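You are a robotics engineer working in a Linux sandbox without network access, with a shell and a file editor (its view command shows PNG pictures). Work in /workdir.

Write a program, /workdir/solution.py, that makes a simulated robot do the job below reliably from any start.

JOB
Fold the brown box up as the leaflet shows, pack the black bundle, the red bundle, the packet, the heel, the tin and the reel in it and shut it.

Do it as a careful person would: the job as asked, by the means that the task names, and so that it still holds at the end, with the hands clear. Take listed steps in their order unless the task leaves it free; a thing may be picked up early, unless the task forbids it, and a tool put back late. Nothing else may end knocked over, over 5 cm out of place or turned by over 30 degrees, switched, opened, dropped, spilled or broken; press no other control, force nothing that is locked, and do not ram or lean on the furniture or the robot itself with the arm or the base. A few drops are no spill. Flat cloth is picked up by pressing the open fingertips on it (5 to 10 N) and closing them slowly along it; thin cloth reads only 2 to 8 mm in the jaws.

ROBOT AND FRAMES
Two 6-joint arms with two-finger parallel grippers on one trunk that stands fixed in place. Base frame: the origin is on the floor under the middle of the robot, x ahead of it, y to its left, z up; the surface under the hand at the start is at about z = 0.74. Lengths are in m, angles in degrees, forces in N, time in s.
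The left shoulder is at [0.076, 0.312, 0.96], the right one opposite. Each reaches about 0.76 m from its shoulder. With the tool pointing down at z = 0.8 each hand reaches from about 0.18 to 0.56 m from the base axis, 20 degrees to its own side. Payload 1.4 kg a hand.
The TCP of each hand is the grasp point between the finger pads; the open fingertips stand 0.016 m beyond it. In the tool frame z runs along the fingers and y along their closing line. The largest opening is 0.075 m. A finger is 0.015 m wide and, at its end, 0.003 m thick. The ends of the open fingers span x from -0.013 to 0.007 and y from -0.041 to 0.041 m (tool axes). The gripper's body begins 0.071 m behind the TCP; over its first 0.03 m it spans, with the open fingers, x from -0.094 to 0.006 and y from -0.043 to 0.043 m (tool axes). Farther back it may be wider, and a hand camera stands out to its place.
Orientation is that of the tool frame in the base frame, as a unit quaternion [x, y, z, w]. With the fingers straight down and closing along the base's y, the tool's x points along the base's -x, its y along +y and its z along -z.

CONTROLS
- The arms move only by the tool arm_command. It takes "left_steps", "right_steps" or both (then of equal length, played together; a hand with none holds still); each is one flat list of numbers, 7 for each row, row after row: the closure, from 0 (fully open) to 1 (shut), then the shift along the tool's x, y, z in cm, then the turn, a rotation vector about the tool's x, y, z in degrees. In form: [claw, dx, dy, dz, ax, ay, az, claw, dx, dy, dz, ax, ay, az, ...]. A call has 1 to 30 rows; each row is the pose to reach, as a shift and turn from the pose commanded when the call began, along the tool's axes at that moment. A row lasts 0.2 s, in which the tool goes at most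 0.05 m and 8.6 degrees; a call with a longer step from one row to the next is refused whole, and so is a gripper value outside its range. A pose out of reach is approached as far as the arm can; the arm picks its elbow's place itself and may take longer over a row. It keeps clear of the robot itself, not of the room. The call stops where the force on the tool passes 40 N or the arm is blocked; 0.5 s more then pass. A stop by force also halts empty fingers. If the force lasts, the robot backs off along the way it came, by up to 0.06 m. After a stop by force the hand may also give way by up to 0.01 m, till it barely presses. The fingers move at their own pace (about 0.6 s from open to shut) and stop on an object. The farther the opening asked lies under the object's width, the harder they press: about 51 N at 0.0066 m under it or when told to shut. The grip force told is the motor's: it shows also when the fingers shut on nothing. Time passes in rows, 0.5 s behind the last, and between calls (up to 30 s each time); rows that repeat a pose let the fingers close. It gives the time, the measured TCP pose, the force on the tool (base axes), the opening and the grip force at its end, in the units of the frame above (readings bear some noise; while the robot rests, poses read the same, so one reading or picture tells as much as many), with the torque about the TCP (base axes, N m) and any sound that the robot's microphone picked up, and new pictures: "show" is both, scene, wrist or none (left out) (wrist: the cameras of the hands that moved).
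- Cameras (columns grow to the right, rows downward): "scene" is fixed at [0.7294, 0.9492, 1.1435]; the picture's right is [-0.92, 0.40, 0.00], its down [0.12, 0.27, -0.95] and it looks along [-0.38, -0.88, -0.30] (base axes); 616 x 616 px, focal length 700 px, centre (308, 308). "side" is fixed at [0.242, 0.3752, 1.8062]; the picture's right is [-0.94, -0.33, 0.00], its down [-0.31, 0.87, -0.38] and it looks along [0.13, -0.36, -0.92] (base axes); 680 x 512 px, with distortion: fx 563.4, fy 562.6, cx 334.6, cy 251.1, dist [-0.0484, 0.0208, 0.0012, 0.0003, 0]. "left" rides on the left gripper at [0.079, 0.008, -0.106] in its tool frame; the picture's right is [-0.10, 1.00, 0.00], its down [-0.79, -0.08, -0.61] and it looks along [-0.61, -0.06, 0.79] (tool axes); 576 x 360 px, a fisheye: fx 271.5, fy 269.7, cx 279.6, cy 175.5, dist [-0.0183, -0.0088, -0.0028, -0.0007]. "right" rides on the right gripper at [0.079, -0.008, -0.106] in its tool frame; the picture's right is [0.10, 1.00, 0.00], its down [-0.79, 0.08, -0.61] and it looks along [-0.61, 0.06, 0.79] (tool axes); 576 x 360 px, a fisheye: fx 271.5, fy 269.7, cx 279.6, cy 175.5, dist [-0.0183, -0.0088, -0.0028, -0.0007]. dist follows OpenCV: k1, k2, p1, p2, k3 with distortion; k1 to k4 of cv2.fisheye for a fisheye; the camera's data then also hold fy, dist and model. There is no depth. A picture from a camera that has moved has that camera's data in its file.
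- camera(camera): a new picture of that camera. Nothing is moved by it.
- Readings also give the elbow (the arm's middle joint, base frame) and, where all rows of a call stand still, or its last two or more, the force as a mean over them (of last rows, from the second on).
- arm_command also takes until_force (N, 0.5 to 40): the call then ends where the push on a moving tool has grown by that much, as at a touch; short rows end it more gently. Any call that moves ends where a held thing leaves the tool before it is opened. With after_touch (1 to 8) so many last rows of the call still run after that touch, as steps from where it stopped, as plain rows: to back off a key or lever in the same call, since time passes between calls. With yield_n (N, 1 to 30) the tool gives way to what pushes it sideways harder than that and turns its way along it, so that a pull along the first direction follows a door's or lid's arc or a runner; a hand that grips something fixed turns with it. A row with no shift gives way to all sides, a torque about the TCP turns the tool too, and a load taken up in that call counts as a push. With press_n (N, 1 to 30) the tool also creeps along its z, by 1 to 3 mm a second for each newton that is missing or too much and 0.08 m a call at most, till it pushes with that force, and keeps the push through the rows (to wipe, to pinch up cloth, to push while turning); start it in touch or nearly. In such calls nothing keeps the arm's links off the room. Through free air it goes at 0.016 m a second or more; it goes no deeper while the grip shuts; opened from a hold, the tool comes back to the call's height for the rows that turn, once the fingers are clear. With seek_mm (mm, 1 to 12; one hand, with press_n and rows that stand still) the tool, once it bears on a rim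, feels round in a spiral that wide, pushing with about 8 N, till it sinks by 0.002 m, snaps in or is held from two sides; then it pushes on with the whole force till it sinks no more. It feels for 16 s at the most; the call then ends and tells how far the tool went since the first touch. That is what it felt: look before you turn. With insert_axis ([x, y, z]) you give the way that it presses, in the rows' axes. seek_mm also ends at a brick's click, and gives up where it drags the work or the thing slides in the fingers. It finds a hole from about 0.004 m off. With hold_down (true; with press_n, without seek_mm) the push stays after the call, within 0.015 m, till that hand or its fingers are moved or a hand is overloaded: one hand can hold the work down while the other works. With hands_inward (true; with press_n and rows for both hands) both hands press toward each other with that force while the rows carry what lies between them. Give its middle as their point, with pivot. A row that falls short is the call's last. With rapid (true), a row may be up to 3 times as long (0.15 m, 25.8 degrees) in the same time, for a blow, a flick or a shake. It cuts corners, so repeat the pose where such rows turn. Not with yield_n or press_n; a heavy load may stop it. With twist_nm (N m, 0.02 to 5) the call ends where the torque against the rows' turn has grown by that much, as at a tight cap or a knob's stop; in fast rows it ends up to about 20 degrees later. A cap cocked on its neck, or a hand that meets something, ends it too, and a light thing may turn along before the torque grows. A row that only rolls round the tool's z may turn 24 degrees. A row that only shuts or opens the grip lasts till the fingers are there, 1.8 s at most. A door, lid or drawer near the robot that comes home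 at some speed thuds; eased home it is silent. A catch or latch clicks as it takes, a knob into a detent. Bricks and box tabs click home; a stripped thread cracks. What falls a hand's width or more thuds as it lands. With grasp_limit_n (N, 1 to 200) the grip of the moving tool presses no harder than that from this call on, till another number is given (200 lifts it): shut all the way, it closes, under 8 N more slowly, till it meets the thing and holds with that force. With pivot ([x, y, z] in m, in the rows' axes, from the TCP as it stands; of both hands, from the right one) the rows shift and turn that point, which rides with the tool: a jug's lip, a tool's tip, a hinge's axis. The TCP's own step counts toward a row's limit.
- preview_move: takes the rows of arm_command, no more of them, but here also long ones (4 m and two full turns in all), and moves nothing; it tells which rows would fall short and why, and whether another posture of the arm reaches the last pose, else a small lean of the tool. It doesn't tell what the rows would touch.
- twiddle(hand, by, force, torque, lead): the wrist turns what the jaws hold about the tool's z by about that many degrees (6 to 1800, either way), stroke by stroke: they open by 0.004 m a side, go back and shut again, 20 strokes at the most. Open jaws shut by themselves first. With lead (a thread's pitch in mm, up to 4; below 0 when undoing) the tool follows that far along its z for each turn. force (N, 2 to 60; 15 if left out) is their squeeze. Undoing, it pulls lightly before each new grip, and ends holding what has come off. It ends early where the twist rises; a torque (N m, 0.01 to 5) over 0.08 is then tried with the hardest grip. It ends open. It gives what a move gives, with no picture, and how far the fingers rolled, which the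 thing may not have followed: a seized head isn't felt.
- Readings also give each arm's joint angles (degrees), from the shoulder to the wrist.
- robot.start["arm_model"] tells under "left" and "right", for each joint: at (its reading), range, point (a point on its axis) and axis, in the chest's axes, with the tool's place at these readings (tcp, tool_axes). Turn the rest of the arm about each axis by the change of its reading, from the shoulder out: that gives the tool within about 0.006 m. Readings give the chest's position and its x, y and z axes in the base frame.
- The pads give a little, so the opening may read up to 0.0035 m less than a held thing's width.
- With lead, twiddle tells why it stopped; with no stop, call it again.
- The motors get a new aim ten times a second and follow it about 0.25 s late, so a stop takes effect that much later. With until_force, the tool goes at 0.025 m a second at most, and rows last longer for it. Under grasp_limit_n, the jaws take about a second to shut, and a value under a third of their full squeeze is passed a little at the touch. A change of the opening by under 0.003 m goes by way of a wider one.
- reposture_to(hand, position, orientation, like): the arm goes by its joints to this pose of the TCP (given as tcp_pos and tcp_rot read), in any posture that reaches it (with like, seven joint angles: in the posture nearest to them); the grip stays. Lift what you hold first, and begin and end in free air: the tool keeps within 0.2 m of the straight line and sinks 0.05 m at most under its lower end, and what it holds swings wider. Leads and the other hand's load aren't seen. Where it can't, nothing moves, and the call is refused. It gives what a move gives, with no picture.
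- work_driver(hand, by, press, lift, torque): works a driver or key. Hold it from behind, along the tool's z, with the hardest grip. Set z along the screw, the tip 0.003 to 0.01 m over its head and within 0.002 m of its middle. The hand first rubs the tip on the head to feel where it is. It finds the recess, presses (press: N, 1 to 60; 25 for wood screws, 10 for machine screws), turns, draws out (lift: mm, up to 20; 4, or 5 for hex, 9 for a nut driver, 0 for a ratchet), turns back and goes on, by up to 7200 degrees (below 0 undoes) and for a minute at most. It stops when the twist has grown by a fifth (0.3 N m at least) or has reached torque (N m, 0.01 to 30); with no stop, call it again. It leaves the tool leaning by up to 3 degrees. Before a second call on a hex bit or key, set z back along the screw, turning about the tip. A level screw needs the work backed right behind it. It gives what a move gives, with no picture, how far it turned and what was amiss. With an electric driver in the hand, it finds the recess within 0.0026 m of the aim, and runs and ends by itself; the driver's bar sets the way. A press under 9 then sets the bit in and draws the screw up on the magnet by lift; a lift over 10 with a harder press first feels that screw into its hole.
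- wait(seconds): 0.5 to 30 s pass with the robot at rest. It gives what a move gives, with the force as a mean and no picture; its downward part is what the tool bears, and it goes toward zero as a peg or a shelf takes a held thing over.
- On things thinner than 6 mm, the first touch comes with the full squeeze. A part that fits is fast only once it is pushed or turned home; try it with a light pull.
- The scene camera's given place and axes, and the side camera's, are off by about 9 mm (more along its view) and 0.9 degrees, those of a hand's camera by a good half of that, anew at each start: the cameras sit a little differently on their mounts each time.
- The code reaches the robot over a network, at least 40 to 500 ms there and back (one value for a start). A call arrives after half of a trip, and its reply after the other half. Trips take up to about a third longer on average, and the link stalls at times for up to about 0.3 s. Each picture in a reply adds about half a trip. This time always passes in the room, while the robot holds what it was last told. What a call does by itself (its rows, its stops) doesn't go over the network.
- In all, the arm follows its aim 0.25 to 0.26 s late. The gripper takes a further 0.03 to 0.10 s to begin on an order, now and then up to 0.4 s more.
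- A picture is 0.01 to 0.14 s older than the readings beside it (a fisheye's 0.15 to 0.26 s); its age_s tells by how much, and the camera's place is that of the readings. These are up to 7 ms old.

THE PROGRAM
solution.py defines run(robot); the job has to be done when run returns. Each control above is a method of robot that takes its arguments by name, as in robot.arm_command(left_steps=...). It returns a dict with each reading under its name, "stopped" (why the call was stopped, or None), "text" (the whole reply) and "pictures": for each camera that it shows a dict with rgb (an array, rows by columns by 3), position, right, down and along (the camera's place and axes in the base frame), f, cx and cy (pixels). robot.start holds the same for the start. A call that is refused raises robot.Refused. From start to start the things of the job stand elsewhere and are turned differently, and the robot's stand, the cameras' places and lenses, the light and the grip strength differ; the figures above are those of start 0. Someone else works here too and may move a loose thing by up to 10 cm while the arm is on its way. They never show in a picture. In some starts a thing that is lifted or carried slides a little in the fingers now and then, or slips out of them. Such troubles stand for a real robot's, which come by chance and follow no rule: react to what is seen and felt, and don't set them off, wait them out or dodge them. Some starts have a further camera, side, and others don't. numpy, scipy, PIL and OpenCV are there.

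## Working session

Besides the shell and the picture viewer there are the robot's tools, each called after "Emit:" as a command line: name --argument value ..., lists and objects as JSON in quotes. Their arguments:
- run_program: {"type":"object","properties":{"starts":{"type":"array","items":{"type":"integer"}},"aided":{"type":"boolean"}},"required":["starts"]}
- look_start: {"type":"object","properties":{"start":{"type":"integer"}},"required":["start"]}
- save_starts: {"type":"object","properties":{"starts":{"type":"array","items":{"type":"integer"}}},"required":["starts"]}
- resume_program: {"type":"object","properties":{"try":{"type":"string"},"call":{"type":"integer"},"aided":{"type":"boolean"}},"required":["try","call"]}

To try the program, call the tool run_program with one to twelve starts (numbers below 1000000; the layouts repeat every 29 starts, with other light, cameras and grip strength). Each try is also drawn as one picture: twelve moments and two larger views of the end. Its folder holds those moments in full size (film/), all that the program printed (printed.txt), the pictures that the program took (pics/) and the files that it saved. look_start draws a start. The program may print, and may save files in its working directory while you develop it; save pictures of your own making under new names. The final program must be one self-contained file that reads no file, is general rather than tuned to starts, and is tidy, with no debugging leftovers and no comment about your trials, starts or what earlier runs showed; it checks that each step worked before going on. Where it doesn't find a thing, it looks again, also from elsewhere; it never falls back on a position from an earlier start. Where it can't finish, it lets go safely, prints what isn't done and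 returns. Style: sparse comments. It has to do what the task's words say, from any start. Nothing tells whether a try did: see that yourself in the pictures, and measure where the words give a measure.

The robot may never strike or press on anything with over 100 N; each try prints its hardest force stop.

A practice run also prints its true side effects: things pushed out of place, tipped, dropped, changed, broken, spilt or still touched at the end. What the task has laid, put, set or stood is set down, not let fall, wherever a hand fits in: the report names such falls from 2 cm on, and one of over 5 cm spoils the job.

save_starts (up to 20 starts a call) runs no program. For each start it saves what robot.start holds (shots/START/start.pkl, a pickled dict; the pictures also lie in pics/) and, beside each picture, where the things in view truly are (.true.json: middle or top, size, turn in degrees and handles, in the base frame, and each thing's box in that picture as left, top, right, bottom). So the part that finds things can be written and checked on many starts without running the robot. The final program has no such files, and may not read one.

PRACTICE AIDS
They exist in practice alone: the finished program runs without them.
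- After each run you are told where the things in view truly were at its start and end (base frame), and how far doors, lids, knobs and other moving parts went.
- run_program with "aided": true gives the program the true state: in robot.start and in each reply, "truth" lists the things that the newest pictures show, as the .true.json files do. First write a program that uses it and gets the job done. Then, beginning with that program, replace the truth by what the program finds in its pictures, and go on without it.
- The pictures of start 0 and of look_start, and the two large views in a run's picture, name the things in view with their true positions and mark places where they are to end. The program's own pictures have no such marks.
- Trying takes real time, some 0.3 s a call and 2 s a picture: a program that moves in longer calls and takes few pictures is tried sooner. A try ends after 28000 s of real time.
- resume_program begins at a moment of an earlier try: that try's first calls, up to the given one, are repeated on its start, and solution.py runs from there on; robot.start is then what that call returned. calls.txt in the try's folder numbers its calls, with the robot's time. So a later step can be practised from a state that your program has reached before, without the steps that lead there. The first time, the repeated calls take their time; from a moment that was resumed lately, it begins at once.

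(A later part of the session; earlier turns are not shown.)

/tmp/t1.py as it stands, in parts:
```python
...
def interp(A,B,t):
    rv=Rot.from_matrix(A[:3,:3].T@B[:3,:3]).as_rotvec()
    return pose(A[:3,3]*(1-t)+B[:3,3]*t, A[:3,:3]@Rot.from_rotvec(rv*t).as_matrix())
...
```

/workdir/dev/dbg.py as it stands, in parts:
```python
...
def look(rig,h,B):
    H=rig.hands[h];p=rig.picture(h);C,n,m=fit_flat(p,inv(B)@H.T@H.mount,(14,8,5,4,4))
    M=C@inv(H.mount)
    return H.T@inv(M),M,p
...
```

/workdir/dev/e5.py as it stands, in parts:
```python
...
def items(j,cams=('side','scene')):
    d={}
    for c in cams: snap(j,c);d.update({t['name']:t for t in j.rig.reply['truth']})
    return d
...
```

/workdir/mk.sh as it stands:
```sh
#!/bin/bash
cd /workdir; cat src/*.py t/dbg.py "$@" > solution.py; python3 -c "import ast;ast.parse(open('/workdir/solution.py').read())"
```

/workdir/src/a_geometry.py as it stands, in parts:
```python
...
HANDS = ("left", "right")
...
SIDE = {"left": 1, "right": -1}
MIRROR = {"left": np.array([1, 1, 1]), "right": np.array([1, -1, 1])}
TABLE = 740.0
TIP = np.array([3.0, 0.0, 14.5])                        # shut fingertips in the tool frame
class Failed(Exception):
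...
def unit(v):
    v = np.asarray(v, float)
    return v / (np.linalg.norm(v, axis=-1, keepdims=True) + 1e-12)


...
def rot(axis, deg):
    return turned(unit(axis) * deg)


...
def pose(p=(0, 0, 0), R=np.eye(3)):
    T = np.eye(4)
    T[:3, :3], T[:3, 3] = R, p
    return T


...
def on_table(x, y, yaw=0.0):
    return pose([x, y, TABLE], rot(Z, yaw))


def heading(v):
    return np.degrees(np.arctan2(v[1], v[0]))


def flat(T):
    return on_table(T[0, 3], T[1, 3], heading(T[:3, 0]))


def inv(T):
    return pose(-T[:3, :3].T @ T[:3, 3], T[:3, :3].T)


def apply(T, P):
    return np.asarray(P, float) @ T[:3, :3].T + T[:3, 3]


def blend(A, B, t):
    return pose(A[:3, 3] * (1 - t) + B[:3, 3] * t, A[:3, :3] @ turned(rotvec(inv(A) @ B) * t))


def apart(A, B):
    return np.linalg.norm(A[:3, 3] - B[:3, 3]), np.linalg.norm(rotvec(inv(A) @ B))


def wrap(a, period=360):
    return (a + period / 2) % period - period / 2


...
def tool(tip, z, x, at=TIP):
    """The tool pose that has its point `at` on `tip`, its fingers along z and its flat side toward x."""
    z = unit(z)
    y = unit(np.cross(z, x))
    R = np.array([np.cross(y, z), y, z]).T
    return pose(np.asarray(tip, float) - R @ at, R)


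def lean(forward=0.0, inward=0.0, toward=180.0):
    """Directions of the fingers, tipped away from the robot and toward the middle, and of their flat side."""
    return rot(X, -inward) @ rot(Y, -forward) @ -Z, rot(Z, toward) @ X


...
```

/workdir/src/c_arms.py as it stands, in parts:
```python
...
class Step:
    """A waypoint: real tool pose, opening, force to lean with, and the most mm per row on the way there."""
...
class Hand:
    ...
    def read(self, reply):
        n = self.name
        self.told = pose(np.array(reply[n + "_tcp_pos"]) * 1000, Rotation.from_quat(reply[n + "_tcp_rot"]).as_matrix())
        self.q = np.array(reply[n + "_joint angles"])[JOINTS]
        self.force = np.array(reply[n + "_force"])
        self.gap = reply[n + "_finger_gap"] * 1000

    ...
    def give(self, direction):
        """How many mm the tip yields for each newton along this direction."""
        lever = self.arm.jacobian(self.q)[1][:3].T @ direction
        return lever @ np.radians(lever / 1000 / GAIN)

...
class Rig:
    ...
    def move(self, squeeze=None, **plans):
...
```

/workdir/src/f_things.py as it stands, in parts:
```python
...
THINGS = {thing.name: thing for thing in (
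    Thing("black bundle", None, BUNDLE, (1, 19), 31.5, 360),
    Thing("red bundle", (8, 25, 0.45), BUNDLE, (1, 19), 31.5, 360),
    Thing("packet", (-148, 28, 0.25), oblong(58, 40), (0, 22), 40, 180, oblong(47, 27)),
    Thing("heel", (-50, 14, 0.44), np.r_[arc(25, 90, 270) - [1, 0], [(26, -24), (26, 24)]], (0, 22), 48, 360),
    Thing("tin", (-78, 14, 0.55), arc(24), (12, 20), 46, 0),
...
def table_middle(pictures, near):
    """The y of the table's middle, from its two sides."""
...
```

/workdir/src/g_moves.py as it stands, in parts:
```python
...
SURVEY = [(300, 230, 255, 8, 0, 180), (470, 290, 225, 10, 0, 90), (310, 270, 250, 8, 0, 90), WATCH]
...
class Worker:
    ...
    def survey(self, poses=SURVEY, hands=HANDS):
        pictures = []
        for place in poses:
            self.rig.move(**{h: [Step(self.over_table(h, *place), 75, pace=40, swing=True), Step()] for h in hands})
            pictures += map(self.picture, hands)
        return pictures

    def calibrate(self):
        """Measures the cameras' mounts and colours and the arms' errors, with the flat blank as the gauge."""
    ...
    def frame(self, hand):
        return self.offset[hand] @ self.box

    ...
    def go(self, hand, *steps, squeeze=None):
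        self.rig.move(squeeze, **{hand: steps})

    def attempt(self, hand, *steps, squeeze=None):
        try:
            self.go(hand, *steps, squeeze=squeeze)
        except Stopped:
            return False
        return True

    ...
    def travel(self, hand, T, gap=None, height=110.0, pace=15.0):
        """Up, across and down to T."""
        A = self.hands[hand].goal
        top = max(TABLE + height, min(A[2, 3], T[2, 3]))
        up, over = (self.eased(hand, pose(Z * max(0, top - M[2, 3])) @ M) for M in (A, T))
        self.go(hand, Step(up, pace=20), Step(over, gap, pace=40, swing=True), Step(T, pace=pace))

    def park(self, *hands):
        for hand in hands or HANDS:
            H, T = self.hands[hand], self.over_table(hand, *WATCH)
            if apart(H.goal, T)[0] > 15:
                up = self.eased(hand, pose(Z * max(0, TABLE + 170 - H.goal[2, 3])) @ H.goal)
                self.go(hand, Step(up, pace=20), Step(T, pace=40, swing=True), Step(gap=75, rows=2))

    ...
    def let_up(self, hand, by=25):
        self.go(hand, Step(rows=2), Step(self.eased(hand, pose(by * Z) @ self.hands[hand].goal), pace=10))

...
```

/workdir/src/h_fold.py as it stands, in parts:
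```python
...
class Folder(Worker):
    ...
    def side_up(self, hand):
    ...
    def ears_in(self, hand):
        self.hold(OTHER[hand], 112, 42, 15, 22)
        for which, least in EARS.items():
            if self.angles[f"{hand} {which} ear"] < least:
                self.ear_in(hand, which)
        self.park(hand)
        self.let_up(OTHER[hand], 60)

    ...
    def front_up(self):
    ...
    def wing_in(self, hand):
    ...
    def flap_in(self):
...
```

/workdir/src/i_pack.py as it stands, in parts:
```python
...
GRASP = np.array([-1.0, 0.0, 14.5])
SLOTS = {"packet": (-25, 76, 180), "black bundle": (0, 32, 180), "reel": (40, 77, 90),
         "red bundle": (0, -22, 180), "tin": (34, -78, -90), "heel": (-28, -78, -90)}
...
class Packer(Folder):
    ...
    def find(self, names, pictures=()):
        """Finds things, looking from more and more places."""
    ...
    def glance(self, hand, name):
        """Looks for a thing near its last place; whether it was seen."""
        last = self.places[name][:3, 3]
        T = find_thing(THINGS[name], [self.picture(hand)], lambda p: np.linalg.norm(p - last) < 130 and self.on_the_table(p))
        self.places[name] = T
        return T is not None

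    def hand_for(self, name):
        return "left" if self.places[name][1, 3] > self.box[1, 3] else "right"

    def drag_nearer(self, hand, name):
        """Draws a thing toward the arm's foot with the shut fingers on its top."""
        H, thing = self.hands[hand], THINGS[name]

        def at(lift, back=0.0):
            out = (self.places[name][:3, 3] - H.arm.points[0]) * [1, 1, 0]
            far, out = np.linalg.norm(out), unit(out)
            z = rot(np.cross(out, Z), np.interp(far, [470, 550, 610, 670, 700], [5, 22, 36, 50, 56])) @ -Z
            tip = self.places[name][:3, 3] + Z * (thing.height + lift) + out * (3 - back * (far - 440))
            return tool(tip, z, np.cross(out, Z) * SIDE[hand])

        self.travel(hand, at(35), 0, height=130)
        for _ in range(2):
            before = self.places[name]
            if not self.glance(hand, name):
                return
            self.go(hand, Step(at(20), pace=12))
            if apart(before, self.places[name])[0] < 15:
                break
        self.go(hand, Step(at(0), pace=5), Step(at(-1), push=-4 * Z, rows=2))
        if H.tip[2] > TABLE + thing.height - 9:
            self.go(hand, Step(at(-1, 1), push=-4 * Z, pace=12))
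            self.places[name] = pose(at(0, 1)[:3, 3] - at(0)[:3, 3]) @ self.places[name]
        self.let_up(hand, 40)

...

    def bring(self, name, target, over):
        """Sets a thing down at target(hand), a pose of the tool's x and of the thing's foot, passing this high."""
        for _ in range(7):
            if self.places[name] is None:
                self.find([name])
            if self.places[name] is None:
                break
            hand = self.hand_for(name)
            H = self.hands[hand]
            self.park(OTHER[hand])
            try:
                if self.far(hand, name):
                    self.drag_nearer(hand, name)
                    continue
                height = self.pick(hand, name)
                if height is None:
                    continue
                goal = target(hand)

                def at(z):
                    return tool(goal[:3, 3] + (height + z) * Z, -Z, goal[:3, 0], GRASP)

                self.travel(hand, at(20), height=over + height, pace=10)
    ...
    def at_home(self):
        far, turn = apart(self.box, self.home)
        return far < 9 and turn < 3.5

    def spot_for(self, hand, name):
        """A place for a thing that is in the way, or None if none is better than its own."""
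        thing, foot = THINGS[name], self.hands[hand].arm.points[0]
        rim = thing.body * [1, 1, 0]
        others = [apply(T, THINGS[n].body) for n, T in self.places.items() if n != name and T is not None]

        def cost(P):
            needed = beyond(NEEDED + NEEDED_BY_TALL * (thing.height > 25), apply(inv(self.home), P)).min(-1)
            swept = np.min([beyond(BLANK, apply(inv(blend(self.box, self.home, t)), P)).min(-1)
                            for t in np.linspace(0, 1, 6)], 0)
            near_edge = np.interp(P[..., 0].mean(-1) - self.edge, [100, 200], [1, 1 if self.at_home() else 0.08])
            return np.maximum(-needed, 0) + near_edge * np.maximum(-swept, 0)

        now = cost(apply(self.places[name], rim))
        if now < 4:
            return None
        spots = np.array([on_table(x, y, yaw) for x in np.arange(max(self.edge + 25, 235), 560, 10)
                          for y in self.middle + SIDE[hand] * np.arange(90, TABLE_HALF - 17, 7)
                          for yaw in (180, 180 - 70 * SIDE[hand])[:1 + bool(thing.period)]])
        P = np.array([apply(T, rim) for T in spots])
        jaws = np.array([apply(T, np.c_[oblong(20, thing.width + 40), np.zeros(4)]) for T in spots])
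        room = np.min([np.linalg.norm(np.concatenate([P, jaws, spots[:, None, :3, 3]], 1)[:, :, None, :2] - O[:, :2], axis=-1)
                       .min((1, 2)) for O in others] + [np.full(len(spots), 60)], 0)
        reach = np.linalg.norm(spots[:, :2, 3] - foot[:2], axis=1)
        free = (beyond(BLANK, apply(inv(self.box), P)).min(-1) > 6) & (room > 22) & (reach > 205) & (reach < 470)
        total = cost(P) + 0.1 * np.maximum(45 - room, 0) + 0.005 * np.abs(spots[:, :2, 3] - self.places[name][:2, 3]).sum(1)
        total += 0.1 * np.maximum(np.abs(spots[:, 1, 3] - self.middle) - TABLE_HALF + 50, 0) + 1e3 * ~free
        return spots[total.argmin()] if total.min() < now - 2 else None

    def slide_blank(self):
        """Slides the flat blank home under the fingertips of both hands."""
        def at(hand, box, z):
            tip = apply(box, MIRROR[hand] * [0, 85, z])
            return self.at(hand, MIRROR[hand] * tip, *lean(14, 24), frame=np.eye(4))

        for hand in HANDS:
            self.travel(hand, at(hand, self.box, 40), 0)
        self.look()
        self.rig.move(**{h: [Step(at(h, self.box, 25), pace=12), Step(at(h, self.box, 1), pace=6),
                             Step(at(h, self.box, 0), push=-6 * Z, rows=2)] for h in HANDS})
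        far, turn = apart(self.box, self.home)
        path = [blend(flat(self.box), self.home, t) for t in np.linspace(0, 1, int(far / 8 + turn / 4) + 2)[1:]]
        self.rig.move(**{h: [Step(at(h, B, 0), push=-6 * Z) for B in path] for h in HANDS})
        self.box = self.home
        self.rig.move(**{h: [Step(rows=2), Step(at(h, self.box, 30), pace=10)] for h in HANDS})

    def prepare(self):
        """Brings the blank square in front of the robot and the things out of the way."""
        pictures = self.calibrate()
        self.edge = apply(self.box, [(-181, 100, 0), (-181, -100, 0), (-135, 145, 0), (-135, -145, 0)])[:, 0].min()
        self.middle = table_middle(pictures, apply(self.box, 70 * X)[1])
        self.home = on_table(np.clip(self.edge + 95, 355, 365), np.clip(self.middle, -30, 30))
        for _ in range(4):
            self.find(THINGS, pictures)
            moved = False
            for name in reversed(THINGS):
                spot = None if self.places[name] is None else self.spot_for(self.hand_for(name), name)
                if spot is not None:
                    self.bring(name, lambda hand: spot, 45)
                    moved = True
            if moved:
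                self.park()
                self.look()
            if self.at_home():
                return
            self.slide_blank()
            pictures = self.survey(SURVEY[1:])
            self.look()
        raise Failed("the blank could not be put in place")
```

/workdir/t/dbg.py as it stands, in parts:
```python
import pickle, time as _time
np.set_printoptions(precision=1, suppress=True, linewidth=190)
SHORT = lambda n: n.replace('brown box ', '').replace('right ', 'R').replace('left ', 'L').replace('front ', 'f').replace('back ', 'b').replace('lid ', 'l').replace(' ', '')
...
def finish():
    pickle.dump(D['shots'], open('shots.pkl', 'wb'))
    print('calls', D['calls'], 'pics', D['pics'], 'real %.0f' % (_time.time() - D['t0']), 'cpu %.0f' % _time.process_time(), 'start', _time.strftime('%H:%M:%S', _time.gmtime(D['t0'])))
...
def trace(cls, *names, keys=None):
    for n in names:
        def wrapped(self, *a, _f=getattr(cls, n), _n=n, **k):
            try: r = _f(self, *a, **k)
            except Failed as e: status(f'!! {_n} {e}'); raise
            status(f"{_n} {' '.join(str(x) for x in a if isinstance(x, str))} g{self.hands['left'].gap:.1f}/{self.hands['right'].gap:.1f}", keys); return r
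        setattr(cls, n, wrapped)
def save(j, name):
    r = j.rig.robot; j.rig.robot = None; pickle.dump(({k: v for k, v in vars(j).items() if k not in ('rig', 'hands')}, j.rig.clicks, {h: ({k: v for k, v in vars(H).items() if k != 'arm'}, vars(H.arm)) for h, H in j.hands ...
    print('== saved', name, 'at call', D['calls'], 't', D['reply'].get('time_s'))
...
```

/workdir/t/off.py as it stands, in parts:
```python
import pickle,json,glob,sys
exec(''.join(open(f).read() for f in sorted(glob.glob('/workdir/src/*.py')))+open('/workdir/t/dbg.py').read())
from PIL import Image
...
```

```bash
cd /workdir && python3 - <<'E'
p='src/i_pack.py';s=open(p).read()
a=s.index("    def drag_nearer(self");b=s.index("    def bring(self")
s=s[:a]+'''    def facing(self, hand, name):
        """The heading of the tool's flat side for gripping a thing."""
        T = self.places[name]
        toward = heading(self.hands[hand].arm.points[0] - T[:3, 3])
        return toward + wrap(heading(T[:3, 0]) - toward, 180) if THINGS[name].period else 180 - 20 * SIDE[hand]

    def misplaced(self, hand, name):
        """How a thing has to be shifted before it can be gripped from above; zero if not at all."""
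        p = self.places[name][:3, 3]
        out = (p - self.hands[hand].arm.points[0]) * [1, 1, 0]
        least = np.interp(abs(wrap(self.facing(hand, name) - 180)), [0, 30, 60, 90, 105], [208, 214, 233, 243, 264])
        return unit(out) * 440 - out if np.linalg.norm(out) > 478 else (least + 22 - p[0]) * X * (p[0] < least)

    def drag(self, hand, name):
        """Draws a thing into reach with the shut fingers on its top."""
        H, thing, way = self.hands[hand], THINGS[name], unit(self.misplaced(hand, name))

        def at(lift, shift=0.0):
            out = (self.places[name][:3, 3] - H.arm.points[0]) * [1, 1, 0]
            tip, across = self.places[name][:3, 3] + Z * (thing.height + lift) - 3 * way + shift, np.cross(out, Z)
            if way[0] > 0:
                return tool(tip, *lean(-12, 0, 180 - 30 * SIDE[hand]))
            tilt = np.interp(np.linalg.norm(out), [470, 550, 610, 670, 700], [5, 22, 36, 50, 56])
            return tool(tip, rot(across, tilt) @ -Z, across * SIDE[hand])

        self.travel(hand, at(35), 0, height=130)
        for _ in range(2):
            before = self.places[name]
            if not self.glance(hand, name) or self.misplaced(hand, name) @ way <= 0:
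                return
            self.go(hand, Step(at(20), pace=12))
            if apart(before, self.places[name])[0] < 15:
                break
        shift = self.misplaced(hand, name)
        self.go(hand, Step(at(0), pace=5), Step(at(-1), push=-4 * Z, rows=2))
        if H.tip[2] > TABLE + thing.height - 9:
            self.go(hand, Step(at(-1, shift), push=1.5 * way - 4 * Z, pace=12))
            self.places[name] = pose(shift) @ self.places[name]
        self.let_up(hand, 40)

    def pick(self, hand, name):
        """Grips a thing from above and lifts it. Gives how high the fingertips are when the thing stands, or None."""
        H, opening = self.hands[hand], min(75, THINGS[name].width + 28)

        def at(z):
            return tool(self.places[name][:3, 3] + z * Z, -Z, rot(Z, self.facing(hand, name)) @ X, GRASP)

        self.travel(hand, at(55), opening, height=130)
        for _ in range(4):
            before = at(55)
            if not self.glance(hand, name) or self.misplaced(hand, name).any():
                return None
            self.go(hand, Step(at(55), pace=20))
            shift, turn = apart(before, at(55))
            if shift < 8 and turn < 12:
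                break
        self.go(hand, Step(at(2), pace=10), Step(at(0), push=-2 * Z, rows=2))
        felt = H.tip[2] - TABLE
        if felt < 12:
            self.go(hand, Step(at(felt + 4), rows=2), Step(None, 0, rows=6), squeeze=35)
            height = H.tip[2] - TABLE - felt
            if H.gap > 18 and self.attempt(hand, Step(at(30), pace=8)) and H.gap > 18:
                return height
            self.attempt(hand, Step(None, opening, rows=3), squeeze=200)
        self.let_up(hand, 50)
        return None

'''+s[b:]
s=s.replace('''                if self.far(hand, name):
                    self.drag_nearer(hand, name)
                    continue
''','''                if self.misplaced(hand, name).any():
                    self.drag(hand, name)
                    continue
                if target is None:
                    return
''')
s=s.replace('''        """Sets a thing down at target(hand), a pose of the tool's x and of the thing's foot, passing this high."""''',
'''        """Gets a thing into reach, and sets it down at target(hand): its foot there, the tool's x along that x."""''')
s=s.replace("def bring(self, name, target, over):","def bring(self, name, target=None, over=45):")
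s=s.replace("return far < 9 and turn < 3.5","return far < 11 and turn < 3.5")
s=s.replace('''        def cost(P):
''','''        def cost(P, margin):
''').replace("return np.maximum(-needed, 0) + near_edge * np.maximum(-swept, 0)","return np.maximum(margin - needed, 0) + near_edge * np.maximum(margin - swept, 0)")
s=s.replace('''        now = cost(apply(self.places[name], rim))
        if now < 4:
''','''        now = cost(apply(self.places[name], rim), 0)
        if now < 5:
''').replace("total = cost(P) + 0.1","total = cost(P, 5) + 0.1").replace("return spots[total.argmin()] if total.min() < now - 2 else None","return spots[total.argmin()] if total.min() < now else None")
s=s.replace("for x in np.arange(max(self.edge + 25, 235), 560, 10)","for x in np.arange(max(self.edge + 25, 250), 560, 10)")
a=s.index("    def slide_blank(self")
s=s[:a]+'''    def slide_blank(self):
        """Slides the flat blank home under the fingertips of both hands."""
        def at(hand, box, z):
            tip = MIRROR[hand] * apply(box, MIRROR[hand] * [10, 85, z])
            return self.at(hand, tip, *lean(np.interp(tip[0], [320, 420], [0, 16]), 24), frame=np.eye(4))

        for hand in HANDS:
            self.travel(hand, at(hand, self.box, 40), 0)
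        self.look()
        self.rig.move(**{h: [Step(at(h, self.box, 25), pace=12), Step(at(h, self.box, 1), pace=6),
                             Step(at(h, self.box, 0), push=-6 * Z, rows=2)] for h in HANDS})
        far, turn = apart(self.box, self.home)
        path = [blend(flat(self.box), self.home, t) for t in np.linspace(0, 1, int(far / 8 + turn / 4) + 2)[1:]]
        pulls = dict.fromkeys(HANDS, np.zeros(3))
        for _ in range(6):
            self.rig.move(**{h: [Step(at(h, B, 0), push=pulls[h] - 6 * Z) for B in path] for h in HANDS})
            short = {h: (apply(at(h, self.home, 0), TIP) - H.tip) * [1, 1, 0] for h, H in self.hands.items()}
            if max(map(np.linalg.norm, short.values())) < 3:
                break
            pulls = {h: np.clip(pulls[h] + 0.8 * v / self.hands[h].give(unit(v)), -7, 7) for h, v in short.items()}
            path = [self.home] * 2
        self.box = self.home
        self.rig.move(**{h: [Step(push=-3 * Z, rows=2), Step(at(h, self.box, 30), pace=10)] for h in HANDS})

    def clear_away(self, name):
        if self.places[name] is not None and self.at_home():
            self.bring(name)
        spot = None if self.places[name] is None else self.spot_for(self.hand_for(name), name)
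        if spot is not None:
            self.bring(name, lambda hand: spot)

    def prepare(self):
        """Brings the blank square in front of the robot, and the things into reach but out of the way."""
        pictures = self.calibrate()
        self.edge = apply(self.box, [(-181, 100, 0), (-181, -100, 0), (-135, 145, 0), (-135, -145, 0)])[:, 0].min()
        self.middle = table_middle(pictures, apply(self.box, 70 * X)[1])
        self.home = on_table(np.clip(self.edge + 95, 355, 362), np.clip(self.middle, -30, 30))
        for _ in range(5):
            self.find(THINGS, pictures)
            for name in sorted(THINGS, key=lambda n: SLOTS[n][1]):
                self.clear_away(name)
            self.park()
            self.look()
            if self.at_home():
                return
            self.slide_blank()
            pictures = self.survey(SURVEY[1:])
            self.look()
        raise Failed("the blank could not be put in place")

    def slot(self, hand, name):
        x, y, toward = SLOTS[name]
        return self.frame(hand) @ pose([x, y, 3], rot(Z, toward))

    def pack(self, hand):
        """Packs the things on this hand's side."""
        for name in SLOTS:
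            if name not in self.packed and SLOTS[name][1] * SIDE[hand] > 0:
                self.bring(name, lambda h: self.slot(h, name), 66)
                self.packed.add(name)
        self.park()
'''
s=s.replace('"packet": (-25, 76, 180), "black bundle": (0, 32, 180)','"packet": (-25, 73, 180), "black bundle": (0, 29, 180)')
open(p,'w').write(s)
E
cat > t/x2.py <<'E'
trace(Packer,'slide_blank','drag','pick',keys=())
trace(Folder,'pinch_ear','push_over',keys=('side','ear'))
trace(Folder,'take_wall','raise_front','roll_front','latch_front',keys=('front','top','inner','back'))
trace(Folder,'back_up','take_edge','carry',keys=('back','lid','wing','flap'))
def run(robot):
    j=Packer(robot)
    try:
        j.prepare();print('home',j.home[:2,3],'middle',j.middle,'edge',j.edge,{n:T is not None and apply(inv(j.home),T[:3,3])[:2].round().tolist() for n,T in j.places.items()});save(j,'a')
        for h in HANDS: j.side_up(h);j.park();j.look()
        for h in HANDS[::-1]: j.ears_in(h);j.park();j.look()
        save(j,'c')
        j.front_up();j.park();j.look();save(j,'e')
        for h in HANDS[::-1]: j.wing_in(h);j.park();j.look()
        j.flap_in();j.park();j.look();save(j,'h')
    except Exception as e: oops(e)
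    finish()
E
cat >> t/dbg.py <<'E'
def oops(e):
    import traceback
    print('OOPS', repr(e)[:200], [f'{f.name}:{f.lineno}' for f in traceback.extract_tb(e.__traceback__) if f.name != 'wrapped'][-6:])
E
python3 - <<'E'
p='/workdir/t/dbg.py';s=open(p).read()
if '_print' not in s:
    s=s.replace("np.set_printoptions","""_print = print; _LOG = []
def print(*a):
    _LOG.append(' '.join(map(str, a)))
    if 'exec' not in __name__ and os.path.basename(os.getcwd()) not in ('workdir', 'tmp'): open('log.txt', 'w').write('\\n'.join(_LOG) + '\\n')
    if _LOG[-1].startswith(('OOPS', 'calls', 'END')) or LOUD: _print(_LOG[-1])
import os, sys
LOUD = sys.argv[0].startswith(('/tmp/', 't/', '-')) or 'off.py' in sys.argv[0]
np.set_printoptions""",1)
    s=s.replace("""    if 'exec' not in __name__ and os.path.basename(os.getcwd()) not in ('workdir', 'tmp'): open('log.txt', 'w').write('\\n'.join(_LOG) + '\\n')
""","""    if not LOUD: open('log.txt', 'a').write(_LOG[-1] + '\\n')
""")
    open(p,'w').write(s)
E
./mk.sh t/x2.py
```

```text
(no output)
```

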